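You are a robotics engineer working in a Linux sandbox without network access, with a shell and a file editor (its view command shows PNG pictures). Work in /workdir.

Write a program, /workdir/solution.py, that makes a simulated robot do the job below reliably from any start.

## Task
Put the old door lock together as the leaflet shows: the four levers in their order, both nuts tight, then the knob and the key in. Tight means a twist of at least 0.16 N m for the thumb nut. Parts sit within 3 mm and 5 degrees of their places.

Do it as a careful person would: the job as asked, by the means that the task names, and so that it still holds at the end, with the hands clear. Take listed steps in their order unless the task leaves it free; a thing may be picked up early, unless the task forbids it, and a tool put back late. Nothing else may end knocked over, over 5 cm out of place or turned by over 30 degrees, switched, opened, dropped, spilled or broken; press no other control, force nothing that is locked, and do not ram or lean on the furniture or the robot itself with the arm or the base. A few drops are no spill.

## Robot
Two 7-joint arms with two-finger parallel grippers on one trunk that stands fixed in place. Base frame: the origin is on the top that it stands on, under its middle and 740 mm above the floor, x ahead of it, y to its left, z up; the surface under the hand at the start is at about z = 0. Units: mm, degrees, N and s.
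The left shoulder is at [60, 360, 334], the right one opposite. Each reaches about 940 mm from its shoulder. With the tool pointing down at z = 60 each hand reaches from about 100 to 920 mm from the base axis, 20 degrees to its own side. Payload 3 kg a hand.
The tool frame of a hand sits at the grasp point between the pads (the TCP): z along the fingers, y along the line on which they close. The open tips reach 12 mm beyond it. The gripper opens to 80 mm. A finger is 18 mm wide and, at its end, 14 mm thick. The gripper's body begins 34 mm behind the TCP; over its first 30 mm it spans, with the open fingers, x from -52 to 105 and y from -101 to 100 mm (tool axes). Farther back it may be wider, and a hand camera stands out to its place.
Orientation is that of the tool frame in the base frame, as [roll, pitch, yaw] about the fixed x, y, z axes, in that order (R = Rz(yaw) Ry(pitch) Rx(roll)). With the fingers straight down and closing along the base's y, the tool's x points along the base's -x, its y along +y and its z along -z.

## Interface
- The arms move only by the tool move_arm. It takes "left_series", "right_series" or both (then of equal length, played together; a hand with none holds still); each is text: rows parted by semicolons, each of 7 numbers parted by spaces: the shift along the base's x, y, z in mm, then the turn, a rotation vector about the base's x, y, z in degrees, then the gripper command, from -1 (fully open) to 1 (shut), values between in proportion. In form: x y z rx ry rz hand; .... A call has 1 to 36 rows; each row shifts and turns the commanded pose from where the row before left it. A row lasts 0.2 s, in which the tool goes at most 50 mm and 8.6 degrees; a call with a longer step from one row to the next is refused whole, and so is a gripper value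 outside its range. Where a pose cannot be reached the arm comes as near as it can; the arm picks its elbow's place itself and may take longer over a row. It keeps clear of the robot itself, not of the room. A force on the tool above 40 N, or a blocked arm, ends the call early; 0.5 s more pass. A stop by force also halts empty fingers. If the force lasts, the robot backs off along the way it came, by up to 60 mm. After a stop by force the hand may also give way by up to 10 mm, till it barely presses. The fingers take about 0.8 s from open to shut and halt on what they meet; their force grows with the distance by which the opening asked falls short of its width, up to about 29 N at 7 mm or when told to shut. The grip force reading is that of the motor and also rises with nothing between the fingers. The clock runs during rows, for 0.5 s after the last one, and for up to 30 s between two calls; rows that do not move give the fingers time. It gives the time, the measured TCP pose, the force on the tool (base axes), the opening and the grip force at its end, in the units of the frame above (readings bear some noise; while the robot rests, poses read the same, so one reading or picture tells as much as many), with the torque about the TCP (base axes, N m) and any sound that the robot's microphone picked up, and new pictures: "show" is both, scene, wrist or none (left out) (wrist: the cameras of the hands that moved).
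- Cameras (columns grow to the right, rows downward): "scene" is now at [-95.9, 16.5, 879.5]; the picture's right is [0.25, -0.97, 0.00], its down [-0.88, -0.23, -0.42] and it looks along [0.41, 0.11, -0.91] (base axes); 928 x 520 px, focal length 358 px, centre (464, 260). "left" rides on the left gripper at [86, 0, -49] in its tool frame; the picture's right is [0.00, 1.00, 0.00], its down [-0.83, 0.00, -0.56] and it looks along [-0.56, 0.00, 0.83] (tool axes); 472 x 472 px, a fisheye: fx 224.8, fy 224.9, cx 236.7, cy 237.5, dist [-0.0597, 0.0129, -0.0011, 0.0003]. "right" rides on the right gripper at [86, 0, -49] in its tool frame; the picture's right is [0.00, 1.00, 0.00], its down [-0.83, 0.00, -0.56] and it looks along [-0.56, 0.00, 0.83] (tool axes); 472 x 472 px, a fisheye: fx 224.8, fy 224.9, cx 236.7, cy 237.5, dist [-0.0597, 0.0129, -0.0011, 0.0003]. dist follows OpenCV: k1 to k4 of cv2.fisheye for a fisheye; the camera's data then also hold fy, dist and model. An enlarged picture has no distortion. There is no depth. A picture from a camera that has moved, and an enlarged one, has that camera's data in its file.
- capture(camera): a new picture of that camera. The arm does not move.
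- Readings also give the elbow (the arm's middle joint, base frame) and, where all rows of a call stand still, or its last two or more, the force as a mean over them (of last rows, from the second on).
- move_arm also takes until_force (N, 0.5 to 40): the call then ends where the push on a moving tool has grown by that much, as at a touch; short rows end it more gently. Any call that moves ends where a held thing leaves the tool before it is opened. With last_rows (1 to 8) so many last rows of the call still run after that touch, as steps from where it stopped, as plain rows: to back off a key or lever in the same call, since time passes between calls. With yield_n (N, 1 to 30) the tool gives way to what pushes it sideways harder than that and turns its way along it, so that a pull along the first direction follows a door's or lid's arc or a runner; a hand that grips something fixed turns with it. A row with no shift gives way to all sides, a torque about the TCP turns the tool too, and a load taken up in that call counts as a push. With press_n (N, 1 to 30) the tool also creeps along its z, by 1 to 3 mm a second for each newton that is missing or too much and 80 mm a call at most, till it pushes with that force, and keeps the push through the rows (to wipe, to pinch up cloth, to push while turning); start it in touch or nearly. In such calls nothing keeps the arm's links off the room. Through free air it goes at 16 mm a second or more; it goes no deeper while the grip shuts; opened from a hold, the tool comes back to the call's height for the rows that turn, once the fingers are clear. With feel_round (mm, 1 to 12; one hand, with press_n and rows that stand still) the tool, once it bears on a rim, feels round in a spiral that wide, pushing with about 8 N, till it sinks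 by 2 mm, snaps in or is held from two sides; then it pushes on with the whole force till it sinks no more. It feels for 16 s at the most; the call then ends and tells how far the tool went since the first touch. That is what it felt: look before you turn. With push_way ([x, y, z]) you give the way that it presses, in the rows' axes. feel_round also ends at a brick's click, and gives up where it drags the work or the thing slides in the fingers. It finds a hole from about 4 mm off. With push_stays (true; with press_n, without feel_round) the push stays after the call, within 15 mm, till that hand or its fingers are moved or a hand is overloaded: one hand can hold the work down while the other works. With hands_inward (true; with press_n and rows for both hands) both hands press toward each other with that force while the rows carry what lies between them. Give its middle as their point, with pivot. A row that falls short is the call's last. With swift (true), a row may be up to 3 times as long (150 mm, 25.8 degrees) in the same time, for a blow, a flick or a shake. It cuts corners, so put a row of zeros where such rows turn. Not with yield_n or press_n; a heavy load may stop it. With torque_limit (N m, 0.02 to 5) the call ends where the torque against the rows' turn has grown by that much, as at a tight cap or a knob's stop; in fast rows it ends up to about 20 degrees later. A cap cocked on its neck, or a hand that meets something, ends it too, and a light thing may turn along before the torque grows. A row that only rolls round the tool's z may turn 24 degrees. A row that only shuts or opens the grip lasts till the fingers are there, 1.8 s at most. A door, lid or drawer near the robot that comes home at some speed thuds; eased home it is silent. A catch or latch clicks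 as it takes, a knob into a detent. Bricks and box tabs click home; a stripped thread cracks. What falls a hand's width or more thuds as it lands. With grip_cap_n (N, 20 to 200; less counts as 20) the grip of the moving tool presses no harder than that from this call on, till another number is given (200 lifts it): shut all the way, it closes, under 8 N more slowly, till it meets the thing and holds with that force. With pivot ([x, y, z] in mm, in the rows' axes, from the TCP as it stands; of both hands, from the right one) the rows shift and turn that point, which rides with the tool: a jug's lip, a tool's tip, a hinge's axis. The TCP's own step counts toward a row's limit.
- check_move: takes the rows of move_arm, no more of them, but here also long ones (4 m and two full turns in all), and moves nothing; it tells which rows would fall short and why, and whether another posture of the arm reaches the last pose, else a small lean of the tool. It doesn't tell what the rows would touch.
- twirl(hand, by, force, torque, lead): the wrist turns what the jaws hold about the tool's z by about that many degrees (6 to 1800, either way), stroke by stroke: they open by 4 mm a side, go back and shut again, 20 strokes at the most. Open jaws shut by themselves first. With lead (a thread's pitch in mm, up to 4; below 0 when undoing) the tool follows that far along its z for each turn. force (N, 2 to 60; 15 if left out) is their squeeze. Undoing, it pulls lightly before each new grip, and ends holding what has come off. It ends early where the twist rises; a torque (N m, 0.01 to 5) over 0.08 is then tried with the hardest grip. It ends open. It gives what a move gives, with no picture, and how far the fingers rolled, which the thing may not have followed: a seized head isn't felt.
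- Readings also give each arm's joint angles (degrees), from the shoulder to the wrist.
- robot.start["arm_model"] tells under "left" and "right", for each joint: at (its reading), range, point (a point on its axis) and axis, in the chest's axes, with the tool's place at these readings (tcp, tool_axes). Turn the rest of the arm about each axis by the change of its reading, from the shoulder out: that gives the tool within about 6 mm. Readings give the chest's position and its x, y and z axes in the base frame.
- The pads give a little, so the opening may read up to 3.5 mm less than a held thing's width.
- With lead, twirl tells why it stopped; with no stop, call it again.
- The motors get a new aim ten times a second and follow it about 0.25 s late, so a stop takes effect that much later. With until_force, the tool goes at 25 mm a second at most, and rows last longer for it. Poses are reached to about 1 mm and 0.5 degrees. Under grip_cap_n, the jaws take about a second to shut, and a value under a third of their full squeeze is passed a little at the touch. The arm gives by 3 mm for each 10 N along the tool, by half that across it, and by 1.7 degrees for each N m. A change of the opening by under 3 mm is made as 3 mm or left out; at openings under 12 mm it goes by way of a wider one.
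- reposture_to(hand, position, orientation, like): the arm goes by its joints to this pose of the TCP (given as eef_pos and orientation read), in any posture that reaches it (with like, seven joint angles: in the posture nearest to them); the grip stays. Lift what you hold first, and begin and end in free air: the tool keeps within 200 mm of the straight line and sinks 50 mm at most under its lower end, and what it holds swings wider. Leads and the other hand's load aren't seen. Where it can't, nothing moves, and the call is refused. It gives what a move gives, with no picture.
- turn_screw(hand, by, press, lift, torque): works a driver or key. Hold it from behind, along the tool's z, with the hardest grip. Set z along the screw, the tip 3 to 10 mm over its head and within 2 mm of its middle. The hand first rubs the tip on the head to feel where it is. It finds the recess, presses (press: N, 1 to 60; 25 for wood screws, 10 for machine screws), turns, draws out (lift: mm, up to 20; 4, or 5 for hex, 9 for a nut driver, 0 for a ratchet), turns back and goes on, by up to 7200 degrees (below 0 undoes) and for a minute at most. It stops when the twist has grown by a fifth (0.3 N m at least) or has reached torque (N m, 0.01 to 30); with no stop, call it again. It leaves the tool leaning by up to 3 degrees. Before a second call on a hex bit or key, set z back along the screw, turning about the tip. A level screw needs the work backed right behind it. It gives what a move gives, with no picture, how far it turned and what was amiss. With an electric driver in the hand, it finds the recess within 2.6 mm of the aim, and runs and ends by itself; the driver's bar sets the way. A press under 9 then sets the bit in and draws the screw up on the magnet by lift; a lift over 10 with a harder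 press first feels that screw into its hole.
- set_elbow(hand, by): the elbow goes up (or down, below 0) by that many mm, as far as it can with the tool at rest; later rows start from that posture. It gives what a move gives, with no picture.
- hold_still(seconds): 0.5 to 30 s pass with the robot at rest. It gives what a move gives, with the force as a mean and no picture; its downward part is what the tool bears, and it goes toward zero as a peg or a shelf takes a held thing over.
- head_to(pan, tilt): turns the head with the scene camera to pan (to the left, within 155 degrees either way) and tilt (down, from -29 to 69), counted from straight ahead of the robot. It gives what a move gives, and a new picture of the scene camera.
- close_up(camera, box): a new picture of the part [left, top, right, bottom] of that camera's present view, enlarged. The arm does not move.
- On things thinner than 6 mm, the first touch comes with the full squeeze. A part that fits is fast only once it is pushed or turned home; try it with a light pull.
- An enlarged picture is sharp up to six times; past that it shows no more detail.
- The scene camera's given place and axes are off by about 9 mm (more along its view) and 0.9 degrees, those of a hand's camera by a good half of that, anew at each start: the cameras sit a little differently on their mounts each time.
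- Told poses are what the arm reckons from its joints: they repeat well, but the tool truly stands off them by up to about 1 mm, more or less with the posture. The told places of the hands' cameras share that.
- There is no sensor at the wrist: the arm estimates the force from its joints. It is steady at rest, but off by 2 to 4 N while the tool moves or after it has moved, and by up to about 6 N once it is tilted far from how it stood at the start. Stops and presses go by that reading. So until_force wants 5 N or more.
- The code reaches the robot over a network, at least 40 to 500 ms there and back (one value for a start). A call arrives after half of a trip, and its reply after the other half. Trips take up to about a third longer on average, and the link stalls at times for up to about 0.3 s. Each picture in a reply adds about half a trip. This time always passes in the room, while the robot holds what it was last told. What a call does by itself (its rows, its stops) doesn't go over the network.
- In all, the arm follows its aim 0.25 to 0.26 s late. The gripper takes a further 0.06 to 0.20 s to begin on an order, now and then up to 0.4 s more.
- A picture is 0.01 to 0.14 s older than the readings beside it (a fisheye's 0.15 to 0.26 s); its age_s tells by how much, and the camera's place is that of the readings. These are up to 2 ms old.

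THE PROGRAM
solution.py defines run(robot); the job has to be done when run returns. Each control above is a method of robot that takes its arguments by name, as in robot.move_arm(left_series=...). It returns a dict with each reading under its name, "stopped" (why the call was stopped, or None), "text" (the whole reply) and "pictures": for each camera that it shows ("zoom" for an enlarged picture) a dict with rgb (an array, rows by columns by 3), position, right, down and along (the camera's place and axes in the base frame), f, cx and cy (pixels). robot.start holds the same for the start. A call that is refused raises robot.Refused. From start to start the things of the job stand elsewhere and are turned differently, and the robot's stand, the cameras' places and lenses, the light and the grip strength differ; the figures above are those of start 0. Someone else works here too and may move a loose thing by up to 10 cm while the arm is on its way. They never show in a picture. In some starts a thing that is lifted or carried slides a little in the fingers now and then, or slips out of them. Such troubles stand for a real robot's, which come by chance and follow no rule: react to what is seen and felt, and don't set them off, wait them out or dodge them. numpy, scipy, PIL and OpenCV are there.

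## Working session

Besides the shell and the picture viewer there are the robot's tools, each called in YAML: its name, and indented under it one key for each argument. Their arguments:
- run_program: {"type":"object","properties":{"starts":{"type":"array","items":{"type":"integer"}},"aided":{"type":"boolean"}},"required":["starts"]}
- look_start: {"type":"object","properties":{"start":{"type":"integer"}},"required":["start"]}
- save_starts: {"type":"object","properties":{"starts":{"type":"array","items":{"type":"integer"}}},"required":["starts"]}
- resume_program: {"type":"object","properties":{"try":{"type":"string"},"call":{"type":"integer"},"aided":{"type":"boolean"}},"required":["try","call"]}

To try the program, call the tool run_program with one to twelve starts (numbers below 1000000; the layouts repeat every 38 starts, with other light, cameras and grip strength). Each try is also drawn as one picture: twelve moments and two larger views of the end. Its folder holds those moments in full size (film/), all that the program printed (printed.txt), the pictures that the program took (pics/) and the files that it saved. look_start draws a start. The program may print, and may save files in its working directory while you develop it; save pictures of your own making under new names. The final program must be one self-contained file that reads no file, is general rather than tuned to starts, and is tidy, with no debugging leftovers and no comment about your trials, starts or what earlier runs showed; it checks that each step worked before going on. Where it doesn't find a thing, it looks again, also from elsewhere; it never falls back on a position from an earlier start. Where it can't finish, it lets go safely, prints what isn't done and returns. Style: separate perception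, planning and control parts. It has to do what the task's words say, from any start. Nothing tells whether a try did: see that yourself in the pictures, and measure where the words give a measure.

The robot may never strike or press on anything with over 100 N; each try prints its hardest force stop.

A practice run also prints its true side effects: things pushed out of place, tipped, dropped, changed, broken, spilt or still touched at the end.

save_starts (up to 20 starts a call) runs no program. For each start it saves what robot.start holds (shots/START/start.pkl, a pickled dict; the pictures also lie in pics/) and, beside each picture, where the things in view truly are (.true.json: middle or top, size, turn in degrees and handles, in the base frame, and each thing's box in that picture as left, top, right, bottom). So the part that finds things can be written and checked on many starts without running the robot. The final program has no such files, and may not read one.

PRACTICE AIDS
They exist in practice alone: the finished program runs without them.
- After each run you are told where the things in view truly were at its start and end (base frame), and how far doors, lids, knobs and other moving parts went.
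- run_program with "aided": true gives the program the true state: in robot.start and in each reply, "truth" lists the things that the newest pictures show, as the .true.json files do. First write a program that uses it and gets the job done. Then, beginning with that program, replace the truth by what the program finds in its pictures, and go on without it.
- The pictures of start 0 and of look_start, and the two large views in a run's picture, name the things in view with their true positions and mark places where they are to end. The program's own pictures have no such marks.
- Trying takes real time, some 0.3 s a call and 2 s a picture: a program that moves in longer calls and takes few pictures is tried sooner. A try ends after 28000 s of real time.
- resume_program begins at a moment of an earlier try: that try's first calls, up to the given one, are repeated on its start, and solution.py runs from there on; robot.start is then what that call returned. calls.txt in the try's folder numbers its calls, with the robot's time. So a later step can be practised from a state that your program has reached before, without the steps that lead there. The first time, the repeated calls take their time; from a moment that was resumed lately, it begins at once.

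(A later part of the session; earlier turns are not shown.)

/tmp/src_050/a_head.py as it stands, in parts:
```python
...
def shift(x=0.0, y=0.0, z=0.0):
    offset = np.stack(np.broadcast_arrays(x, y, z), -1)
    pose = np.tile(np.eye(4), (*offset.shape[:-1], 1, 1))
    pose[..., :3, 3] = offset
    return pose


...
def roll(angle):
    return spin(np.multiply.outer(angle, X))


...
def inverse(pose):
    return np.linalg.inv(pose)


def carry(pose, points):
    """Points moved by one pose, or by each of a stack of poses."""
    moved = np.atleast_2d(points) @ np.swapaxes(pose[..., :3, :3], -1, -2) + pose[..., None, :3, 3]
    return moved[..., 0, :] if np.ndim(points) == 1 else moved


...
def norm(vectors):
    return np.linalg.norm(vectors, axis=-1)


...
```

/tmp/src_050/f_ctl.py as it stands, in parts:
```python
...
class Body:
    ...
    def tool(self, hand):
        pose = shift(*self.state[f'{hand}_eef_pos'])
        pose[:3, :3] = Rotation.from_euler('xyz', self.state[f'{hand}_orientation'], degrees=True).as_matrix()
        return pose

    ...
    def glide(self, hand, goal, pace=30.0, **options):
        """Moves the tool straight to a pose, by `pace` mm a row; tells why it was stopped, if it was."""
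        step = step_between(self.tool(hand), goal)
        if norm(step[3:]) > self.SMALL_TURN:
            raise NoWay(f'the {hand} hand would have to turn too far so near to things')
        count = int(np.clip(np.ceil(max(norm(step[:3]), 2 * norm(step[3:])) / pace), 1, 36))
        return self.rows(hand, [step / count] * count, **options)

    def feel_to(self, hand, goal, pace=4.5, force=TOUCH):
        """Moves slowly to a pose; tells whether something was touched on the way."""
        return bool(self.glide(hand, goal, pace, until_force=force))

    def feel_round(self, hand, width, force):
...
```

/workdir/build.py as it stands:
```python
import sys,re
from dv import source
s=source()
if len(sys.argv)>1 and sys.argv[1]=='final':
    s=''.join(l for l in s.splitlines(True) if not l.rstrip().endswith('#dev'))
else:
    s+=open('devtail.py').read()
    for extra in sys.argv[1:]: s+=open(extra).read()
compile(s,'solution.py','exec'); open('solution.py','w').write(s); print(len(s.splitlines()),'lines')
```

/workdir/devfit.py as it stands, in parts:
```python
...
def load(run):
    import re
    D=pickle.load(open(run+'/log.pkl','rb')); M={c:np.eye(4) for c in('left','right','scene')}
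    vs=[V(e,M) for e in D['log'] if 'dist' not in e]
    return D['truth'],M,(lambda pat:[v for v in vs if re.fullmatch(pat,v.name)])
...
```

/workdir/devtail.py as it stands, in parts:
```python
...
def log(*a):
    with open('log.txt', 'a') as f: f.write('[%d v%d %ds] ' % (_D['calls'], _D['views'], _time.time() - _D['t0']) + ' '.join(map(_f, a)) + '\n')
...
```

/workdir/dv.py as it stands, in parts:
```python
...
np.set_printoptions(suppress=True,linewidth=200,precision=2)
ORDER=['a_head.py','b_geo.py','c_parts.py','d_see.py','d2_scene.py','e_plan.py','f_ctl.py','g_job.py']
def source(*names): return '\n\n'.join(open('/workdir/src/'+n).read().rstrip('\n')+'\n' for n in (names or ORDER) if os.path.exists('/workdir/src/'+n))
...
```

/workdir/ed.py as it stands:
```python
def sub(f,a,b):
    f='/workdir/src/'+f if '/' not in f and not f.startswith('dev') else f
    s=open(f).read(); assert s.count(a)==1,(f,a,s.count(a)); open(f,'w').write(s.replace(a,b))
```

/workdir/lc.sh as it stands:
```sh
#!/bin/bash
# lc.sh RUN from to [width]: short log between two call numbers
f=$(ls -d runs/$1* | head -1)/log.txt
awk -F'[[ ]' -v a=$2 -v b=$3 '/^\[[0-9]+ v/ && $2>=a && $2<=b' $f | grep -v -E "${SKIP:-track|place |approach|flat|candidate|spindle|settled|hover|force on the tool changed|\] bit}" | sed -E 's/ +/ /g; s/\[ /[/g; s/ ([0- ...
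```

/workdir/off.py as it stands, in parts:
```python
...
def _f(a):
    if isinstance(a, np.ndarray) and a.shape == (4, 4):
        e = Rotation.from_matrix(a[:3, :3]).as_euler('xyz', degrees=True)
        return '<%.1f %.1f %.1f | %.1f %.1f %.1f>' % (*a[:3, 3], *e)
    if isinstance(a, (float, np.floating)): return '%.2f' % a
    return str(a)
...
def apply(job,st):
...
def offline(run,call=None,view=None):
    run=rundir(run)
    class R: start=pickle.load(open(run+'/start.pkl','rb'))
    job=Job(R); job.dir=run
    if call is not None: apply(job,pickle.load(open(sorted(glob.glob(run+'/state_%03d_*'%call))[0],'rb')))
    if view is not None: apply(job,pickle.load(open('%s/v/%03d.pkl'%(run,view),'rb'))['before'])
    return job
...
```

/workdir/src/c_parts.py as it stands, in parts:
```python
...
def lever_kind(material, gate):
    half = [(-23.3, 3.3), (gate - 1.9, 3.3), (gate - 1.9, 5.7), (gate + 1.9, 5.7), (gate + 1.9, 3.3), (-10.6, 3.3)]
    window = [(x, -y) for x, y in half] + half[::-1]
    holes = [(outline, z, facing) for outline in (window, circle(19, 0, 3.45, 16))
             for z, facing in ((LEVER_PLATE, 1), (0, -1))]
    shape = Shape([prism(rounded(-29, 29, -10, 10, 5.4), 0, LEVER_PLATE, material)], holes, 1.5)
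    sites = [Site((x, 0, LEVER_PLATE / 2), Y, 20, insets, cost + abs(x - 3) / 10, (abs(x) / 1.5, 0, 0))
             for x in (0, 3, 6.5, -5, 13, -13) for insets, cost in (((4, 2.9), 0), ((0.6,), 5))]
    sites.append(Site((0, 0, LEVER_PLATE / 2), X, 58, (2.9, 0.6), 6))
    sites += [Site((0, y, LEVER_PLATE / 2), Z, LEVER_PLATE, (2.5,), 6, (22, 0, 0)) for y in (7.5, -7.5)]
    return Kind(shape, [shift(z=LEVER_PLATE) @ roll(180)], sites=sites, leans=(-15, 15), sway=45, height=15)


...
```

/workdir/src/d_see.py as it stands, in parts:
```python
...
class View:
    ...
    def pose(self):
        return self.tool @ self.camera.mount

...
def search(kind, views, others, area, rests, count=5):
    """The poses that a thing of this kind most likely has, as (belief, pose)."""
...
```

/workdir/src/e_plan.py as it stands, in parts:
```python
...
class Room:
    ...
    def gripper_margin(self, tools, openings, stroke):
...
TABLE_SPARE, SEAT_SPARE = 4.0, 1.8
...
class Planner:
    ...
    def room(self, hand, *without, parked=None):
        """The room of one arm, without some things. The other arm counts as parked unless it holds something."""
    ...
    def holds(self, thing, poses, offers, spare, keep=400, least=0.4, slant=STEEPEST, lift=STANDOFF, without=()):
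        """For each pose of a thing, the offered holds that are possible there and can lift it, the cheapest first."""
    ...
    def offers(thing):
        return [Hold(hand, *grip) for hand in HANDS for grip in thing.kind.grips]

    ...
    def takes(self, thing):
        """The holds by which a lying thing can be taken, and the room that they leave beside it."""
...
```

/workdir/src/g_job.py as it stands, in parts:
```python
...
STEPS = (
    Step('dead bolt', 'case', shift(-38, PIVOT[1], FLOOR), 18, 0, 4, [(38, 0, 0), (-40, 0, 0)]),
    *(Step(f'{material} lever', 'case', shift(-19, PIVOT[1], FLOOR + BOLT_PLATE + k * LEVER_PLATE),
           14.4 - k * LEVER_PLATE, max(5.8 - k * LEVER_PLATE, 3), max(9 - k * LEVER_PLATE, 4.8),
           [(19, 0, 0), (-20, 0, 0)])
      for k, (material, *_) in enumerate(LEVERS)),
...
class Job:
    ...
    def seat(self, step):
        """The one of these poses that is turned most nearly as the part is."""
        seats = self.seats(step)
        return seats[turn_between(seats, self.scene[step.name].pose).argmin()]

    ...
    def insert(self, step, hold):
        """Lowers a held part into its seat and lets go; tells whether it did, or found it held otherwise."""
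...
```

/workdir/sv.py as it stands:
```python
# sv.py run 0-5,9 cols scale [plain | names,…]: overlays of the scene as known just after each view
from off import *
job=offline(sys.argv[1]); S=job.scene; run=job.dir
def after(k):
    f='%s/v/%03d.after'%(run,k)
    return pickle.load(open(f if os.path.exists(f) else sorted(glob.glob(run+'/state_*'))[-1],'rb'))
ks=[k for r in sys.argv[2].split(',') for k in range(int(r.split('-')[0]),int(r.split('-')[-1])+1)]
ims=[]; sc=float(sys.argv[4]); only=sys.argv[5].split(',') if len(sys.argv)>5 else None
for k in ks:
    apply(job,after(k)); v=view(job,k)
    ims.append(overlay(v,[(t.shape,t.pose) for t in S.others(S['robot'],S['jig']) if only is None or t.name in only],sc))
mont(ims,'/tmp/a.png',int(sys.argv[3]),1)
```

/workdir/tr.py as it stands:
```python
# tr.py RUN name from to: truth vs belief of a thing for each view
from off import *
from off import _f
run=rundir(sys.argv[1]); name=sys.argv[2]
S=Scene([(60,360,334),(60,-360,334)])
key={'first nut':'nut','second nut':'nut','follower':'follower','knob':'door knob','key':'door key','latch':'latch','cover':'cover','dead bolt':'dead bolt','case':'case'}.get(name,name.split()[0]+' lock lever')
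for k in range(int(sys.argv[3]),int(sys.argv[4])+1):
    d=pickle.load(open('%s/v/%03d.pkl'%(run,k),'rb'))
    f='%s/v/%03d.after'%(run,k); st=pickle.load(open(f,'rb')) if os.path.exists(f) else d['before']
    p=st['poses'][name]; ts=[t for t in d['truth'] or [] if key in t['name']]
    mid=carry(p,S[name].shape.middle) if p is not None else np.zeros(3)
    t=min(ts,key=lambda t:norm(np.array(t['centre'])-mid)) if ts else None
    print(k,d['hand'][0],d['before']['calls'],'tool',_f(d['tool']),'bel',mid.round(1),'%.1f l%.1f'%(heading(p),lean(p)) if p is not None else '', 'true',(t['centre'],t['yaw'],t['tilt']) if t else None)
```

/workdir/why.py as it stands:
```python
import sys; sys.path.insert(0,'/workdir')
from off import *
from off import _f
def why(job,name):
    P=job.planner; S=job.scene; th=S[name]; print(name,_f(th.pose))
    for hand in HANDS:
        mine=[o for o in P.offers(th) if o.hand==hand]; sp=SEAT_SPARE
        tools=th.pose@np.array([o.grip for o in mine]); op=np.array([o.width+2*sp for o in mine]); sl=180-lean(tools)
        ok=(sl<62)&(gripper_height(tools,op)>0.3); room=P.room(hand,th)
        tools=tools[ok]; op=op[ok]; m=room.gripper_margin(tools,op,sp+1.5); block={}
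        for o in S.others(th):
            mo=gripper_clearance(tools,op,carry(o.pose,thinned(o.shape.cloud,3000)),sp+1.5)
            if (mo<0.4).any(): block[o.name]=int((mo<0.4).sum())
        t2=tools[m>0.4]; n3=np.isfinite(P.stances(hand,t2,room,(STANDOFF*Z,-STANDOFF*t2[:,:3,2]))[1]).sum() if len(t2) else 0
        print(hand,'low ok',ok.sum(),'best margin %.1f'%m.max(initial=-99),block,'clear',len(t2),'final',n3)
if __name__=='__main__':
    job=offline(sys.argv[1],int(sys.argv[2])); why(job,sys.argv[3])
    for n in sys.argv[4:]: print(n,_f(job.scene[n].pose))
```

```bash
cd /workdir; export OPENBLAS_NUM_THREADS=1; cat > /tmp/w.py <<'E'
import sys,time; sys.path.insert(0,'/workdir')
from why import *
from off import _f
job=offline('052_start32',view=125)
apply(job,pickle.load(open(job.dir+'/v/125.pkl','rb'))['before'])
S=job.scene;P=job.planner
step=[s for s in STEPS if s.name=='latch'][0]; th=S['latch']
for f in sorted(glob.glob(job.dir+'/v/12[3-6].after')):
    apply(job,pickle.load(open(f,'rb')))
    print(f,_f(th.pose),_f(job.seat(step)),len(P.holds(th,th.pose[None],P.offers(th),SEAT_SPARE,slant=35)[0]),list(job.body.loads))
    th.pose=job.seat(step)@shift(1.39); print(len(P.holds(th,th.pose[None],P.offers(th),SEAT_SPARE,slant=35)[0]))
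E
python3 /tmp/w.py; python3 build.py
```

```text
runs/052_start32/v/123.after <378.1 -35.3 18.0 | -1.5 -0.0 -90.4> <378.3 -33.9 16.7 | 0.0 0.1 -90.2> 0 []
36
runs/052_start32/v/124.after <378.1 -35.3 18.0 | -1.5 -0.0 -90.4> <378.3 -33.9 16.7 | 0.0 0.1 -90.2> 0 []
36
runs/052_start32/v/125.after <378.1 -35.3 18.0 | -1.5 -0.0 -90.4> <378.3 -33.9 16.7 | 0.0 0.1 -90.2> 0 []
36
runs/052_start32/v/126.after <376.7 -35.7 13.4 | -0.8 -1.4 -90.1> <378.3 -33.9 16.7 | 0.0 0.1 -90.2> 0 []
36
2791 lines
```

run_program:
  starts: [33,34,35,37,20,43]
  aided: true

```text
start 33: the program ran to its end; ended at 1720 s after 658 calls; force stops 1, the hardest at 40 N; side effects: none; picture: runs/053_start33/film.png
truly, at the start (base frame, mm): dead bolt middle [481.0, 256.0, 8.0], turned 72.0 degrees; brass lock lever middle [333.0, 282.0, 16.0], turned 0.0 degrees; steel lock lever middle [332.0, 181.0, 16.0], turned 0.0 degrees; copper lock lever middle [333.0, 332.0, 16.0], turned 0.0 degrees; black lock lever middle [335.0, 233.0, 16.0], turned -3.0 degrees; latch bolt middle [364.0, 211.0, 14.0], turned 160.0 degrees; brass follower middle [96.0, 53.0, 11.0], turned -4.0 degrees; lock cover middle [151.0, -497.0, 9.0], turned 11.0 degrees; white door knob middle [355.0, -437.0, 33.0], turned -3.0 degrees; iron door key middle [308.0, -417.0, 43.0], turned -86.0 degrees; thumb nut middle [180.0, -104.0, 8.0], turned -102.0 degrees; thumb nut middle [362.0, -255.0, 8.0], turned 68.0 degrees; leaflet middle [550.0, -195.0, 133.0], turned -90.0 degrees; lock case middle [350.0, -100.0, 30.0], turned -90.0 degrees; knob block middle [305.0, -369.0, 13.0], turned -86.0 degrees; lock parts board middle [335.0, 207.0, 8.0], turned -90.0 degrees
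truly, at the end (base frame, mm): dead bolt middle [328.0, -61.0, 24.0], turned -91.0 degrees; brass lock lever middle [327.0, -81.0, 20.0], turned -89.0 degrees; steel lock lever middle [327.0, -80.0, 23.0], turned -90.0 degrees; copper lock lever middle [328.0, -81.0, 25.0], turned -90.0 degrees; black lock lever middle [328.0, -81.0, 28.0], turned -90.0 degrees; latch bolt middle [374.0, -84.0, 22.0], turned -91.0 degrees; lock cover middle [350.0, -100.0, 43.0], turned -91.0 degrees; white door knob middle [348.0, -140.0, 53.0], turned -1.0 degrees; iron door key middle [355.0, -72.0, 54.0], turned -90.0 degrees; thumb nut middle [315.0, -155.0, 45.0], turned -8.0 degrees; thumb nut middle [356.0, -42.0, 45.0], turned -120.0 degrees

start 34: the program ran to its end; ended at 1453 s after 592 calls; force stops 0; side effects: none; picture: runs/053_start34/film.png
truly, at the start (base frame, mm): dead bolt middle [327.0, -244.0, 15.0], turned 100.0 degrees; brass lock lever middle [221.0, 281.0, 16.0], turned 7.0 degrees; steel lock lever middle [233.0, 182.0, 16.0], turned 7.0 degrees; copper lock lever middle [215.0, 331.0, 16.0], turned 7.0 degrees; black lock lever middle [227.0, 231.0, 16.0], turned 7.0 degrees; latch bolt middle [334.0, 65.0, 6.0], turned -152.0 degrees; brass follower middle [392.0, 273.0, 11.0], turned -138.0 degrees; lock cover middle [264.0, -402.0, 9.0], turned -9.0 degrees; white door knob middle [217.0, -158.0, 33.0], turned 157.0 degrees; iron door key middle [407.0, -396.0, 43.0], turned -84.0 degrees; thumb nut middle [392.0, -466.0, 8.0], turned 117.0 degrees; thumb nut middle [525.0, -434.0, 8.0], turned -140.0 degrees; leaflet middle [559.0, 4.0, 133.0], turned -81.0 degrees; knob block middle [402.0, -348.0, 13.0],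 turned -84.0 degrees; lock case middle [350.0, -100.0, 30.0], turned -90.0 degrees; lock parts board middle [232.0, 207.0, 8.0], turned -83.0 degrees
truly, at the end (base frame, mm): dead bolt middle [328.0, -63.0, 24.0], turned -90.0 degrees; latch bolt middle [374.0, -85.0, 22.0], turned -90.0 degrees; brass follower middle [350.0, -141.0, 27.0], turned 91.0 degrees; lock cover middle [349.0, -101.0, 43.0], turned -90.0 degrees; white door knob middle [350.0, -141.0, 53.0], turned 91.0 degrees; iron door key middle [355.0, -73.0, 55.0], turned -90.0 degrees; thumb nut middle [316.0, -157.0, 45.0], turned -56.0 degrees; thumb nut middle [356.0, -43.0, 45.0], turned -123.0 degrees

start 35: the program ran to its end; ended at 1711 s after 707 calls; force stops 0; side effects: none; picture: runs/053_start35/film.png
truly, at the start (base frame, mm): dead bolt middle [225.0, -174.0, 10.0], turned 61.0 degrees; brass lock lever middle [344.0, 359.0, 16.0], turned -6.0 degrees; steel lock lever middle [335.0, 259.0, 16.0], turned -6.0 degrees; copper lock lever middle [349.0, 409.0, 16.0], turned -6.0 degrees; black lock lever middle [339.0, 310.0, 16.0], turned -6.0 degrees; latch bolt middle [274.0, 285.0, 15.0], turned 6.0 degrees; brass follower middle [217.0, 73.0, 11.0], turned -155.0 degrees; lock cover middle [153.0, -188.0, 9.0], turned 112.0 degrees; white door knob middle [324.0, -187.0, 33.0], turned -82.0 degrees; iron door key middle [450.0, -258.0, 43.0], turned -85.0 degrees; thumb nut middle [291.0, -326.0, 8.0], turned 116.0 degrees; thumb nut middle [232.0, -453.0, 8.0], turned -24.0 degrees; leaflet middle [605.0, -96.0, 133.0], turned -91.0 degrees; knob block middle [445.0, -210.0, 13.0], turned -85.0 degrees; lock parts board middle [338.0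, 285.0, 8.0], turned -96.0 degrees; lock case middle [350.0, 0.0, 30.0], turned -90.0 degrees
truly, at the end (base frame, mm): dead bolt middle [328.0, 38.0, 24.0], turned -90.0 degrees; brass lock lever middle [329.0, 19.0, 20.0], turned -92.0 degrees; steel lock lever middle [329.0, 19.0, 23.0], turned -92.0 degrees; copper lock lever middle [329.0, 19.0, 25.0], turned -93.0 degrees; black lock lever middle [328.0, 19.0, 28.0], turned -93.0 degrees; latch bolt middle [374.0, 16.0, 22.0], turned -90.0 degrees; lock cover middle [349.0, 0.0, 43.0], turned -90.0 degrees; white door knob middle [349.0, -40.0, 53.0], turned 180.0 degrees; iron door key middle [354.0, 28.0, 54.0], turned -89.0 degrees; thumb nut middle [355.0, 58.0, 45.0], turned 42.0 degrees; thumb nut middle [315.0, -55.0, 45.0], turned -180.0 degrees

start 37: the program ran to its end; ended at 1315 s after 531 calls; force stops 0; side effects: none; picture: runs/053_start37/film.png
truly, at the start (base frame, mm): dead bolt middle [210.0, -137.0, 8.0], turned 53.0 degrees; brass lock lever middle [318.0, 397.0, 16.0], turned 5.0 degrees; steel lock lever middle [327.0, 298.0, 16.0], turned 5.0 degrees; copper lock lever middle [313.0, 447.0, 16.0], turned 5.0 degrees; black lock lever middle [322.0, 348.0, 16.0], turned 5.0 degrees; latch bolt middle [260.0, 226.0, 15.0], turned -32.0 degrees; brass follower middle [450.0, 214.0, 11.0], turned -31.0 degrees; lock cover middle [210.0, -258.0, 9.0], turned 16.0 degrees; white door knob middle [362.0, -447.0, 33.0], turned 21.0 degrees; iron door key middle [373.0, -297.0, 43.0], turned -121.0 degrees; thumb nut middle [542.0, -353.0, 8.0], turned -50.0 degrees; thumb nut middle [571.0, -269.0, 8.0], turned 18.0 degrees; leaflet middle [635.0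, 33.0, 133.0], turned -96.0 degrees; knob block middle [398.0, -255.0, 13.0], turned -121.0 degrees; lock parts board middle [326.0, 323.0, 8.0], turned -85.0 degrees; lock case middle [350.0, 0.0, 30.0], turned -90.0 degrees
truly, at the end (base frame, mm): dead bolt middle [327.0, 37.0, 24.0], turned -89.0 degrees; brass lock lever middle [328.0, 19.0, 20.0], turned -89.0 degrees; steel lock lever middle [328.0, 19.0, 23.0], turned -90.0 degrees; copper lock lever middle [328.0, 19.0, 25.0], turned -89.0 degrees; black lock lever middle [328.0, 19.0, 28.0], turned -89.0 degrees; latch bolt middle [374.0, 16.0, 22.0], turned -90.0 degrees; brass follower middle [350.0, -39.0, 27.0], turned -87.0 degrees; lock cover middle [350.0, 1.0, 43.0], turned -90.0 degrees; white door knob middle [349.0, -39.0, 53.0], turned 93.0 degrees; iron door key middle [356.0, 28.0, 54.0], turned -90.0 degrees; thumb nut middle [317.0, -56.0, 45.0], turned 178.0 degrees; thumb nut middle [355.0, 58.0, 45.0], turned -179.0 degrees

start 20: the program ran to its end; ended at 1943 s after 785 calls; force stops 0; side effects: none; picture: runs/053_start20/film.png
truly, at the start (base frame, mm): dead bolt middle [224.0, 205.0, 8.0], turned -38.0 degrees; brass lock lever middle [361.0, 454.0, 16.0], turned -5.0 degrees; steel lock lever middle [351.0, 354.0, 16.0], turned -5.0 degrees; copper lock lever middle [365.0, 503.0, 16.0], turned -5.0 degrees; black lock lever middle [355.0, 404.0, 16.0], turned -5.0 degrees; latch bolt middle [289.0, 400.0, 15.0], turned 49.0 degrees; brass follower middle [451.0, -13.0, 11.0], turned 42.0 degrees; lock cover middle [300.0, -177.0, 9.0], turned -97.0 degrees; white door knob middle [118.0, -64.0, 33.0], turned 139.0 degrees; iron door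 key middle [441.0, -236.0, 43.0], turned -88.0 degrees; thumb nut middle [229.0, 88.0, 8.0], turned 71.0 degrees; thumb nut middle [328.0, -369.0, 8.0], turned -58.0 degrees; leaflet middle [617.0, -19.0, 133.0], turned -81.0 degrees; knob block middle [439.0, -188.0, 13.0], turned -88.0 degrees; lock case middle [350.0, 50.0, 30.0], turned -90.0 degrees; lock parts board middle [355.0, 378.0, 8.0], turned -95.0 degrees
truly, at the end (base frame, mm): dead bolt middle [329.0, 88.0, 24.0], turned -89.0 degrees; brass lock lever middle [329.0, 68.0, 20.0], turned -90.0 degrees; steel lock lever middle [329.0, 68.0, 23.0], turned -90.0 degrees; copper lock lever middle [329.0, 68.0, 25.0], turned -90.0 degrees; black lock lever middle [329.0, 68.0, 28.0], turned -91.0 degrees; latch bolt middle [374.0, 66.0, 22.0], turned -90.0 degrees; brass follower middle [351.0, 9.0, 27.0], turned 91.0 degrees; lock cover middle [351.0, 49.0, 43.0], turned -90.0 degrees; white door knob middle [351.0, 8.0, 53.0], turned 91.0 degrees; iron door key middle [356.0, 76.0, 54.0], turned -89.0 degrees; thumb nut middle [356.0, 107.0, 45.0], turned 90.0 degrees; thumb nut middle [317.0, -7.0, 45.0], turned 36.0 degrees

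start 43: the program ran to its end; ended at 1565 s after 457 calls; force stops 0; side effects: none; picture: runs/053_start43/film.png
truly, at the start (base frame, mm): dead bolt middle [375.0, 358.0, 8.0], turned 95.0 degrees; brass lock lever middle [268.0, 452.0, 16.0], turned -17.0 degrees; steel lock lever middle [239.0, 356.0, 16.0], turned -17.0 degrees; copper lock lever middle [283.0, 499.0, 16.0], turned -17.0 degrees; black lock lever middle [253.0, 404.0, 16.0], turned -17.0 degrees; latch bolt middle [254.0, 415.0, 24.0], turned -117.0 degrees; brass follower middle [424.0, 248.0, 11.0], turned -145.0 degrees; lock cover middle [173.0, -172.0, 9.0], turned -27.0 degrees; white door knob middle [388.0, -118.0, 16.0], turned 86.0 degrees; iron door key middle [333.0, -255.0, 43.0], turned -105.0 degrees; thumb nut middle [37.0, -224.0, 8.0], turned 3.0 degrees; thumb nut middle [166.0, -18.0, 8.0], turned -165.0 degrees; leaflet middle [544.0, -54.0, 133.0], turned -79.0 degrees; lock case middle [300.0, 50.0, 30.0], turned -90.0 degrees
truly, at the end (base frame, mm): dead bolt middle [278.0, 88.0, 24.0], turned -90.0 degrees; brass lock lever middle [278.0, 68.0, 20.0], turned -91.0 degrees; steel lock lever middle [277.0, 68.0, 23.0], turned -90.0 degrees; copper lock lever middle [277.0, 68.0, 25.0], turned -90.0 degrees; black lock lever middle [259.0, 83.0, 24.0], turned -90.0 degrees; latch bolt middle [499.0, 558.0, 6.0], turned -133.0 degrees; brass follower middle [424.0, 248.0, 11.0], turned -145.0 degrees; lock cover middle [173.0, -172.0, 9.0], turned -27.0 degrees; white door knob middle [388.0, -118.0, 16.0], turned 86.0 degrees; iron door key middle [333.0, -255.0, 43.0], turned -105.0 degrees; thumb nut middle [37.0, -224.0, 8.0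], turned 3.0 degrees; thumb nut middle [166.0, -18.0, 8.0], turned -165.0 degrees
Stopped, because the black lever does not come to its place (there is no way to grip the black lever). Not done: black lever, follower, latch, cover, first nut, second nut, knob, key.
```

```bash
cd /workdir; export OPENBLAS_NUM_THREADS=1; python3 fin.py 053; for s in 33 34 35 37 20 43; do echo == $s; grep -E "TROUBLE|PUSH|STOPPED|REFUSED|stopped .*(force on the tool rose|above|blocked)" runs/053_start$s/log.txt | sed -E 's/ [0-9]+s\]/]/' | cut -c1-130 | uniq -f2 -c | head -14; done; SKIP='track|flat|candid|approach|place |hover|force on the tool changed' ./lc.sh 053_start43 255 340 150 | head -40
```

```text
053_start20 dea 1/1/0 bra 0/0/0 ste 0/0/0 cop 0/0/0 bla 0/-1/0 lat 1/0/0 fol 0/1/0 cov 0/0/0 kno 1/1/0 key 1/1/0 [45.0, 45.0]
053_start33 dea 1/-1/0 bra 1/1/0 ste 1/0/0 cop 0/0/0 bla 0/0/0 lat 0/-1/0 fol 1/0/0 cov 0/-1/0 kno 2/-1/0 key 0/0/0 [45.0, 45.0]
053_start34 dea 0/0/0 bra 1/2/0 ste 1/2/0 cop 0/0/0 bla 0/0/0 lat 0/0/0 fol 0/1/0 cov 1/0/0 kno 0/1/0 key 1/0/1 [45.0, 45.0]
053_start35 dea 0/0/0 bra 1/-2/0 ste 1/-2/0 cop 1/-3/0 bla 0/-3/0 lat 0/0/0 fol 1/0/0 cov 1/0/0 kno 1/0/0 key 1/1/0 [45.0, 45.0]
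053_start37 dea 1/1/0 bra 0/1/0 ste 0/0/0 cop 0/1/0 bla 0/1/0 lat 0/0/0 fol 1/3/0 cov 1/0/0 kno 1/3/0 key 1/0/0 [45.0, 45.0]
053_start43 dea 1/0/0 bra 1/-1/0 ste 1/0/0 cop 1/0/0 bla 23/0/43! lat 523/-43/0! fol 269/35/0! cov 258/-27/0! kno 160/-4/70! key 334/-15/0! [8.0, 8.0]
== 33
      1 [291 v101] TROUBLE the black lever slipped out of the fingers 
      1 [455 v154] TROUBLE the fingers do not get to the cover 
== 34
      1 [137 v58] TROUBLE the dead bolt is no longer where it was 
      1 [159 v64] REFUSED reposture_to was refused: it found no way there; nothing moved {'hand': 'left', 'position': [264.1968165033924, 
      1 [168 v67] REFUSED reposture_to was refused: it found no way there; nothing moved {'hand': 'left', 'position': [264.41264421080064,
      1 [192 v73] REFUSED reposture_to was refused: it found no way there; nothing moved {'hand': 'right', 'position': [224.3973366521625,
      1 [252 v91] REFUSED reposture_to was refused: it found no way there; nothing moved {'hand': 'right', 'position': [237.6831586851497,
== 35
      1 [362 v128] TROUBLE the latch is no longer where it was 
      1 [382 v134] REFUSED reposture_to was refused: it found no way there; nothing moved {'hand': 'left', 'position': [330.1780010336058,
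      1 [464 v164] REFUSED reposture_to was refused: it found no way there; nothing moved {'hand': 'left', 'position': [290.988444722619, 
      1 [474 v167] REFUSED reposture_to was refused: it found no way there; nothing moved {'hand': 'left', 'position': [291.8184537089827,
== 37
      1 [236 v92] REFUSED reposture_to was refused: it found no way there; nothing moved {'hand': 'right', 'position': [325.07920607413257
      1 [297 v110] REFUSED reposture_to was refused: it found no way there; nothing moved {'hand': 'right', 'position': [271.4779422679394
      1 [313 v113] REFUSED reposture_to was refused: it found no way there; nothing moved {'hand': 'right', 'position': [276.155106675585,
      1 [342 v125] REFUSED reposture_to was refused: it found no way there; nothing moved {'hand': 'left', 'position': [210.24923389617413
      1 [361 v129] REFUSED reposture_to was refused: it found no way there; nothing moved {'hand': 'left', 'position': [350.08109851448046
== 20
      1 [386 v136] TROUBLE the cover slipped out of the fingers 
== 43
      1 [190 v75] TROUBLE the latch slipped out of the fingers 
      1 [239 v88] REFUSED reposture_to was refused: it found no way there; nothing moved {'hand': 'right', 'position': [257.0007113681658,
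      1 [338 v131] TROUBLE the black lever slipped out of the fingers 
      2 [363 v137] TROUBLE the black lever is no longer where it was 
     21 [374 v142] TROUBLE there is no way to grip the black lever 
      1 [454 v182] STOPPED the black lever does not come to its place (there is no way to grip the black lever) 
[255 v95] aim [-0.78 1.09 -21.54 -0.38 -0.1 0.18] grip <1.7 -0 12.6 | -179.8 14.7 -0.1>
[258 v95] settled [0.02 0.29 -14.14 -0.38 -0.1 0.18]
[259 v95] press [-0.12 -0.19 2.44 -0.12 0.01 -0.21] [1.2, -1.1, 0.2]
[263 v97] sits? steel lever [-0.19 -0.31 0.34 0.08 0.23 -0.25]
[263 v97] ===== copper lever (473 MB)
[263 v97] sits? copper lever [5.48 431.58 -9.67 -0.07 0.22 72.94]
[263 v97] plan copper lever seat left <3.5 0 14.1 | 180 -30 180> 7.88 11.15
[274 v99] gap 18.90 20
[276 v100] then seat <3.7 -0.1 13.6 | -180 -29.8 -179.9> <278.1 68.5 27.7 | 0.2 -0.1 -90.3>
[283 v104] aim [0.23 -0.88 -17.97 -0.25 -0.16 0.03] grip <3.8 -0 13.1 | -180 -29.4 -180>
[287 v104] settled [-0.17 0.22 -11.67 -0.25 -0.16 0.03]
[288 v104] press [0.27 -0.42 1.97 0.35 0.24 0.02] [1.2, 3.3, 1.7]
[292 v106] sits? copper lever [0.05 -0.16 0.95 0.83 -0. -0.48]
[292 v106] ===== black lever (473 MB)
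[323 v128] refine black lever 0.66 <253.6 404.6 16.5 | 0.1 0 -17.5> [0.66 0.66
[323 v128] sits? black lever [-24.43 336.17 -12.44 0.02 0.03 72.4 ]
[323 v128] plan black lever seat right <2.5 -0 13.2 | 180 15 0> 13.97 17.79
[334 v130] gap 18.60 20
[336 v131] then seat <1.6 0 13.7 | 179.8 14.9 0.1> <278.1 68.4 30.4 | 0 -0 -89.9>
[338 v131] SLIP the black lever slipped out of the fingers stopped (right hand): the held thing left the tool
[338 v131] TROUBLE the black lever slipped out of the fingers 
```

```bash
cd /workdir; export OPENBLAS_NUM_THREADS=1; SKIP='candid|place |hover|force on the tool changed' ./lc.sh 053_start43 338 385 150 | head -40; python3 sv.py 053_start43 132-143 4 0.62; python3 tr.py 053_start43 "black lock lever" 132 142; grep -n "force" runs/053_start33/log.txt | grep -v "as was asked" | cut -c1-260
```

```text
[338 v131] SLIP the black lever slipped out of the fingers stopped (right hand): the held thing left the tool
[338 v131] TROUBLE the black lever slipped out of the fingers 
[353 v135] refine black lever 0.59 <255.1 91.1 39.7 | 53.5 -0.1 -89.8> [0.59 0.58
[353 v135] sits? black lever [-23.95 22.62 11.76 0.01 -53.47 0.16]
[353 v135] plan black lever seat right <0 0.5 14.1 | 180 30 90> 9.84 13.09
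[361 v136] track black lever 0.41 [-0.36 0.03 0.06 0.16 1.49 -0.12]
[362 v136] approach 22 False [-0.08 -0.57 0.58 -0.3 -0.01 0.05]
[363 v137] track black lever 0.38 [-0.39 -0.09 0.08 -0.11 -0.06 0.09]
[363 v137] TROUBLE the black lever is no longer where it was 
[368 v139] refine black lever 0.53 <254.2 74.7 47.1 | -73.8 -0.8 89.8> [0.53 0.53
[368 v139] sits? black lever [-25.03 6.21 18.75 -107.71 -0.93 143.32]
[368 v139] plan black lever hand right <0 -10.9 0.6 | 180 -60 90> 8.31 8.31
[370 v140] track black lever 0.08 [-4.22 -3.94 0.15 -0.17 0.44 -3.72]
[370 v140] TROUBLE the black lever is no longer where it was 
[374 v142] refine black lever 0.66 <259.8 82.9 22.2 | 41.1 0.6 -89.9> [0.66 0.51
[374 v142] sits? black lever [-19.08 14.46 -5.58 0.69 -41.04 -0.18]
[374 v142] TROUBLE there is no way to grip the black lever 
[378 v144] refine black lever 0.77 <259.4 82.7 22.7 | 41.7 -0.1 -90> [0.77 0.69
[378 v144] sits? black lever [-19.5 14.22 -5.04 0.03 -41.85 -0.07]
[378 v144] TROUBLE there is no way to grip the black lever 
[382 v146] refine black lever 0.79 <259.7 82.6 23.1 | 41.7 0.2 -90> [0.79 0.71
[382 v146] sits? black lever [-19.24 14.11 -4.61 0.22 -41.69 -0.11]
[382 v146] TROUBLE there is no way to grip the black lever 
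114:[220 v81 742s] stopped move_arm stopped in row 3 (right hand): the force on the tool passed its limit at 40 N (the readings are from after the stop); the commanded pose is now the measured oneTraceback (most recent call last):
  File "/workdir/tr.py", line 10, in <module>
    p=st['poses'][name]; ts=[t for t in d['truth'] or [] if key in t['name']]
      ~~~~~~~~~~~^^^^^^
KeyError: 'black lock lever'
```

View /tmp/a.png

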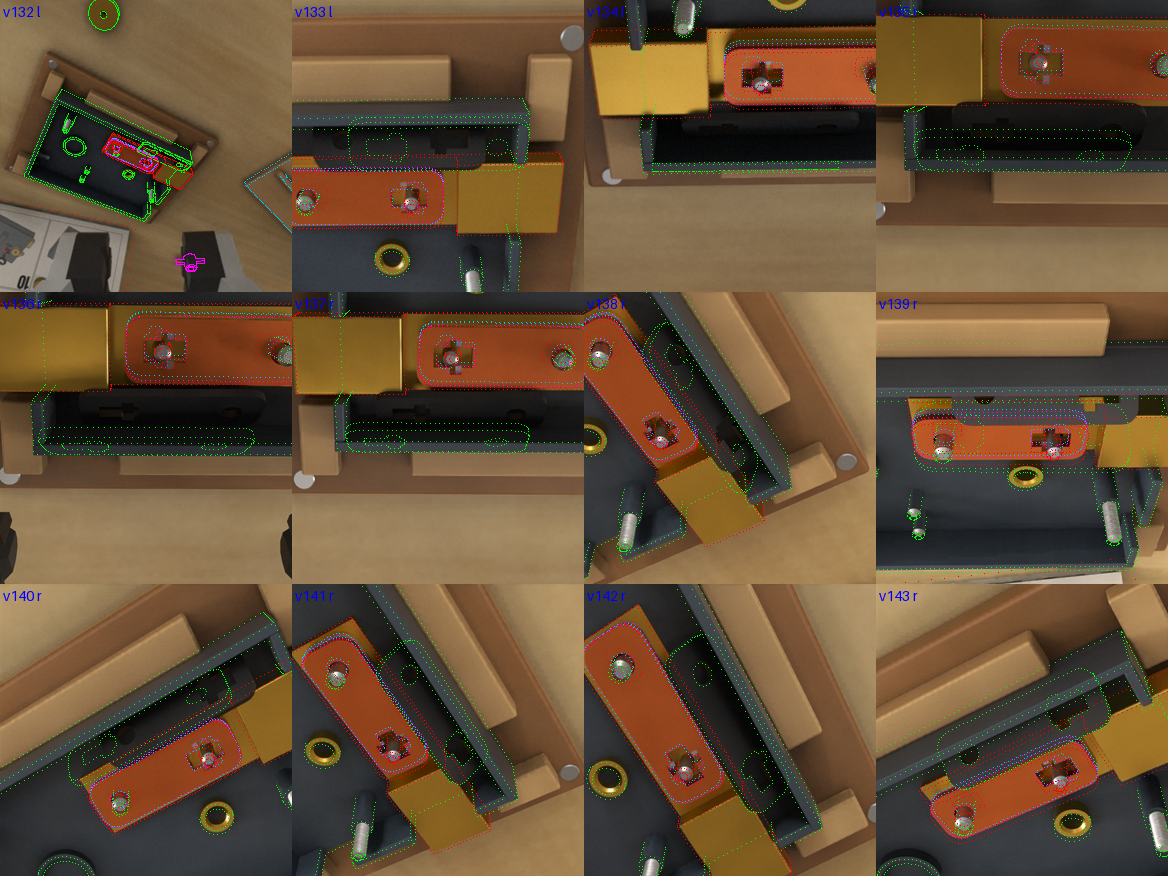

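```bash
cd /workdir; export OPENBLAS_NUM_THREADS=1; python3 - <<'E'
import glob,re,pickle,numpy as np
n=0;ns=0
for d in sorted(glob.glob('runs/0[345]*')):
    try: L=open(d+'/log.txt').read()
    except: continue
    if 'calibrated' not in L: continue
    n+=1
    ev=re.findall(r'\[(\d+) v(\d+) \d+s\] SLIP the (.*?) slipped out of the fingers (.*)',L)
    if not ev: continue
    ns+=1; out=[]
    for c,v,name,why in ev:
        nxt=re.search(r'\] sits\? %s \[([^\]]*)\]'%name,L[L.index('[%s v%s'%(c,v)):])
        m=np.array(nxt.group(1).split(),float) if nxt else np.zeros(6)
        out.append('%s/%s/%.0f'%(name[:6],'row' if 'row' in why else 'swing' if 'left the' in why else 'gap',np.hypot(*m[:2])))
    print(d[5:],' '.join(out))
print(n,ns)
E
```

```text
037_start0 key/row/113 key/row/394
037_start36 steel /swing/98 latch/row/517
038_start0 latch/row/406
038_start22 follow/row/183 follow/swing/235 follow/row/243 follow/swing/248
040_start4 follow/swing/82 first /row/184
040_start5 latch/swing/416 latch/row/421
040_start9 knob/row/140
041_start8 first /row/245
042_start10 black /row/308
042_start15 copper/swing/105 first /row/455
049_start4 first /row/164 first /row/170 first /swing/224
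050_start19 knob/row/102 knob/row/284
050_start20 latch/row/349 latch/swing/372
050_start22 second/row/390 second/swing/396
052_start26 cover/swing/135
052_start32 dead b/row/158
052_start33 latch/row/280 latch/swing/341 latch/swing/0
053_start20 cover/row/232
053_start33 black /row/315
053_start43 latch/swing/0 black /swing/33
55 20
```

```bash
cd /workdir; export OPENBLAS_NUM_THREADS=1; SKIP='candid|place |hover|track' ./lc.sh 053_start33 200 226 170; cat rp.sh; ./rp.sh 053_start33 218 219 220 221; SKIP='candid|place |hover' ./lc.sh 053_start33 445 470 170
```

```text
[200 v75] approach 22 False [-0.94 -0.01 -0.16 0.2 -0.11 0.15]
[203 v76] approach 0 False [-0.79 -0.41 0.43 0.2 -0.12 -0.35]
[204 v76] gap 19.00 20
[206 v77] then seat <1.7 0 10.3 | 179.9 0.1 0.1> <327.6 -81.2 25.4 | -0.1 -0 -89.9>
[212 v81] aim [0.17 -0.53 -21.05 -0.19 -0.32 -0.15] grip <1.6 0 10.2 | 179.8 0.1 0.1>
[218 v81] settled [-0.73 -0.23 -14.45 -0.09 -0.31 -0.15]
[219 v81] stopped move_arm stopped in row 4 (right hand): the force on the tool changed by as much as was asked
[219 v81] press [0.73 0.33 11.15 0.09 0.31 0.15] [-0.6, -0.2, 0.8]
[220 v81] stopped move_arm stopped in row 3 (right hand): the force on the tool passed its limit at 40 N (the readings are from after the stop)
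[220 v81] felt [-0.17 1.03 1.95 0.09 0.31 0.15] [-0.4, -1.7, 2.1]
[224 v83] sits? steel lever [-0.04 0.16 0.71 -0.08 0.11 0.03]
[224 v83] ===== copper lever (483 MB)
[224 v83] sits? copper lever [5.93 412.48 -8.96 0.08 0.15 89.73]
[224 v83] plan copper lever seat right <3 0 10.3 | 180 0 0> 4.28 6.26
#!/bin/bash
# rp.sh RUN CALL...: the reply of calls, short
f=$(ls -d runs/$1* | head -1)/replies.txt; shift
for c in "$@"; do awk -v c="#$c" '$1==c{p=1;print substr($0,1,110);next} /^#[0-9]/{p=0} p' $f | grep -v -E '^(chest|head|time_s|.*_elbow|.*_gripper_force|.*wrist_torque)' | cut -c1-330 | tr '\n' ' ' | sed -E 's/(left|right)_//g'; echo; done
#218 move_arm {'series': '0.280 -0.446 -0.420 0.000 0.000 0.000 1.000'} eef_pos: [364.5, 577.0, 496.6] orientation: [-180.0, -18.0, -165.0] contact_force: [1.8, -2.3, -0.2] finger_gap: 12.5 joint angles: [-32.8, -21.3, 0.5, 114.5, -5.3, 104.0, -17.9] eef_pos: [328.6, -82.3, 46.4] orientation: [179.5, 0.1, -89.8] contact_force: [0.0, 1.4, -0.3] finger_gap: 19.0 joint angles: [44.5, 14.2, 1.3, 156.8, 0.9, 9.3, -45.2] right joints allow a turn about the tool's z of: [210.0, -210.0] 
#219 move_arm {'series': '-0.091 -0.029 -1.493 -0.011 -0.039 -0.019 1.000;-0.091 -0.029 -1.493 -0.011 -0 eef_pos: [364.5, 576.9, 496.6] orientation: [-180.0, -18.0, -165.0] contact_force: [1.7, -2.3, 0.0] finger_gap: 12.5 joint angles: [-32.8, -21.3, 0.5, 114.5, -5.3, 104.0, -17.9] eef_pos: [328.6, -82.2, 43.1] orientation: [179.5, 0.1, -89.8] contact_force: [-0.6, -0.2, 0.8] finger_gap: 19.0 joint angles: [44.6, 14.9, 1.3, 156.6, 0.8, 8.7, -45.1] right joints allow a turn about the tool's z of: [210.0, -210.0] stopped in row 4 (right hand): the force on the tool changed by as much as was asked; the commanded pose now lies on the row's line, as far along as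 the tool got 
#220 move_arm {'series': '0.000 0.000 0.000 0.000 0.000 0.000 1.000;0.000 0.000 0.000 0.000 0.000 0.000  eef_pos: [364.5, 577.0, 496.6] orientation: [-180.0, -18.0, -165.0] contact_force: [1.8, -2.4, -0.2] mean force: [1.81, -2.34, -0.08] finger_gap: 12.5 joint angles: [-32.8, -21.3, 0.5, 114.5, -5.3, 104.0, -17.9] eef_pos: [327.7, -81.5, 33.9] orientation: [179.5, 0.1, -89.8] contact_force: [-0.4, -1.7, 2.1] mean force: [-1.65, -1.68, 7.14] finger_gap: 19.0 joint angles: [44.6, 16.9, 1.4, 156.1, 0.6, 7.2, -44.8] right joints allow a turn about the tool's z of: [210.0, -210.0] the right tool went since the first touch: [-0.8, 0.7, 0.0] stops so far: 1, the hardest at 40 N stopped in row 3 (right hand): the force on the tool passed its limit at 40 N (the readings are from after the stop); the commanded pose is now the measured one 
#221 move_arm {'series': '0.000 0.000 0.000 0.000 0.000 0.000 0.410'} eef_pos: [364.5, 577.0, 496.6] orientation: [-180.0, -18.0, -165.0] contact_force: [1.9, -2.3, -0.1] mean force: [1.88, -2.35, -0.15] finger_gap: 12.5 joint angles: [-32.8, -21.3, 0.5, 114.5, -5.3, 104.0, -17.9] eef_pos: [327.6, -81.4, 33.8] orientation: [179.5, 0.1, -89.8] contact_force: [0.4, -0.9, 1.4] mean force: [0.36, -1.17, 1.22] finger_gap: 23.9 joint angles: [44.7, 16.9, 1.3, 156.1, 0.5, 7.2, -44.8] right joints allow a turn about the tool's z of: [210.0, -210.0] stops so far: 1, the hardest at 40 N 
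[446 v150] track case 0.85 [0.35 0.53 0.12 0.03 -0.27 0.04]
[446 v150] track black lever 0.95 [-0.19 -0.12 0.47 1.14 0. 0.22]
[446 v150] sits? black lever [-0.19 -0.12 0.47 1.14 0. 0.22]
[450 v153] track case 0.85 [-0.47 -0.47 -0.25 0.13 0.14 0.11]
[450 v153] track follower 0.75 [0.49 0.65 -1.36 1.46 -0.47 -0.19]
[450 v153] sits? follower [0.49 0.65 -1.36 1.46 -0.47 -0.19]
[450 v153] sits? cover [-198. -397.48 -34.53 -0.22 0.07 100.67]
[450 v153] plan cover seat right <0 -17.5 19.7 | 180 -40.7 90> 4.02 8.13
[454 v154] track cover 0.88 [-0.23 -0.52 0.01 0. 0. 0.04]
[455 v154] stopped move_arm stopped in row 7 (right hand): the force on the tool changed by as much as was asked
[455 v154] approach 22 True [2.93 -11.84 14.3 0.02 0. -0.03]
[455 v154] TROUBLE the fingers do not get to the cover 
[460 v156] refine cover 0.85 <152 -496.9 0.6 | 0.1 0.1 10.7> [0.85 0.83
[460 v156] flat? 0.80 0.83 <151.9 -496.6 0 | 0 -0 10.5>
[460 v156] sits? cover [-197.63 -396.9 -34.53 -0.22 0.07 100.48]
[460 v156] plan cover seat right <0 -17.5 19.7 | 180 -40.7 90> 10.04 14.15
[463 v157] track cover 0.77 [-0.18 -0.63 0. 0. -0. 0.07]
[464 v157] approach 22 False [0.29 0.1 -0.7 -0.31 0.1 0.05]
[465 v158] track cover 0.85 [-0.49 -0.26 0.01 -0. 0. 0.15]
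[467 v158] approach 0 False [0.57 -0.45 0.68 0.13 -0.05 -0.1 ]
[468 v158] gap 13.90 13.60
[470 v159] track cover 0.86 [-0.14 0.37 -0.25 -0.12 0.03 0.1 ]
[470 v159] then seat <0 -17.9 19.9 | 179.9 -40.8 89.9> <349.6 -99.7 34.5 | 0.2 0.1 -90>
```

```bash
cd /workdir; export OPENBLAS_NUM_THREADS=1; cat > /tmp/e.py <<'E'
import sys,re; sys.path.insert(0,'/workdir')
from ed import sub
sub('c_parts.py','X, 58, (2.9, 0.6), 6))','X, 58, (2.9, 0.6), 6, (0, 7, 0)))')
sub('f_ctl.py','''        """Moves slowly to a pose; tells whether something was touched on the way."""
        return bool(self.glide(hand, goal, pace, until_force=force))
''','''        """Moves slowly to a pose; tells whether something was touched on the way. As the force reading
        wavers, a touch far from the goal counts only if it is felt again at the same place."""
        for _ in range(4):
            start = self.tool(hand)[:3, 3]
            touched = bool(self.glide(hand, goal, pace, until_force=force))
            here = self.tool(hand)[:3, 3]
            if not touched or norm(here - goal[:3, 3]) < 2.5 or norm(here - start) < 1.5:
                break
        return touched
''')
E
python3 /tmp/e.py; cat > /tmp/w.py <<'E'
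import sys,time; sys.path.insert(0,'/workdir')
from why import *
from off import _f
job=offline('053_start43',view=146)
S=job.scene;P=job.planner; th=S['black lever']; C=S['case'].pose
print(_f(inverse(C)@th.pose))
P.blockers=lambda t:[]
def show(tag):
    t=time.time(); takes,spare=P.takes(th)
    o=''
    if takes:
        h=takes[0]; m=P.room(h.hand,th).gripper_margin((th.pose@h.grip)[None],np.array([h.width+2*spare]),spare+1.5)[0]
        o='%s w%.0f grip %s tool %s m %.1f'%(h.hand,h.width,_f(h.grip),_f(inverse(C)@th.pose@h.grip),m)
    print(tag,len(takes),o,'%.0fs'%(time.time()-t),flush=True)
show('real')
for x,a in ((-40,42),(-28,42),(-19,35),(-5,35),(10,35)):
    p=shift(x)@roll(a); c=carry(p,th.shape.corners); p=shift(0,-49-c[:,1].min(),4-c[:,2].min())@p
    th.pose=C@p; show((x,a))
E
python3 /tmp/w.py
```

```text
<-33.1 -40.4 10.2 | 41.7 0.2 -0.1>
real 0  35s
(-40, 42) 0  38s
(-28, 42) 147 right w58 grip <-0.0 12.0 11.6 | 180.0 -44.5 -90.0> tool <-28.0 -38.8 27.3 | 180.0 -2.5 -90.0> m -2.0 39s
(-19, 35) 0  51s
(-5, 35) 0  52s
(10, 35) 0  48s
```

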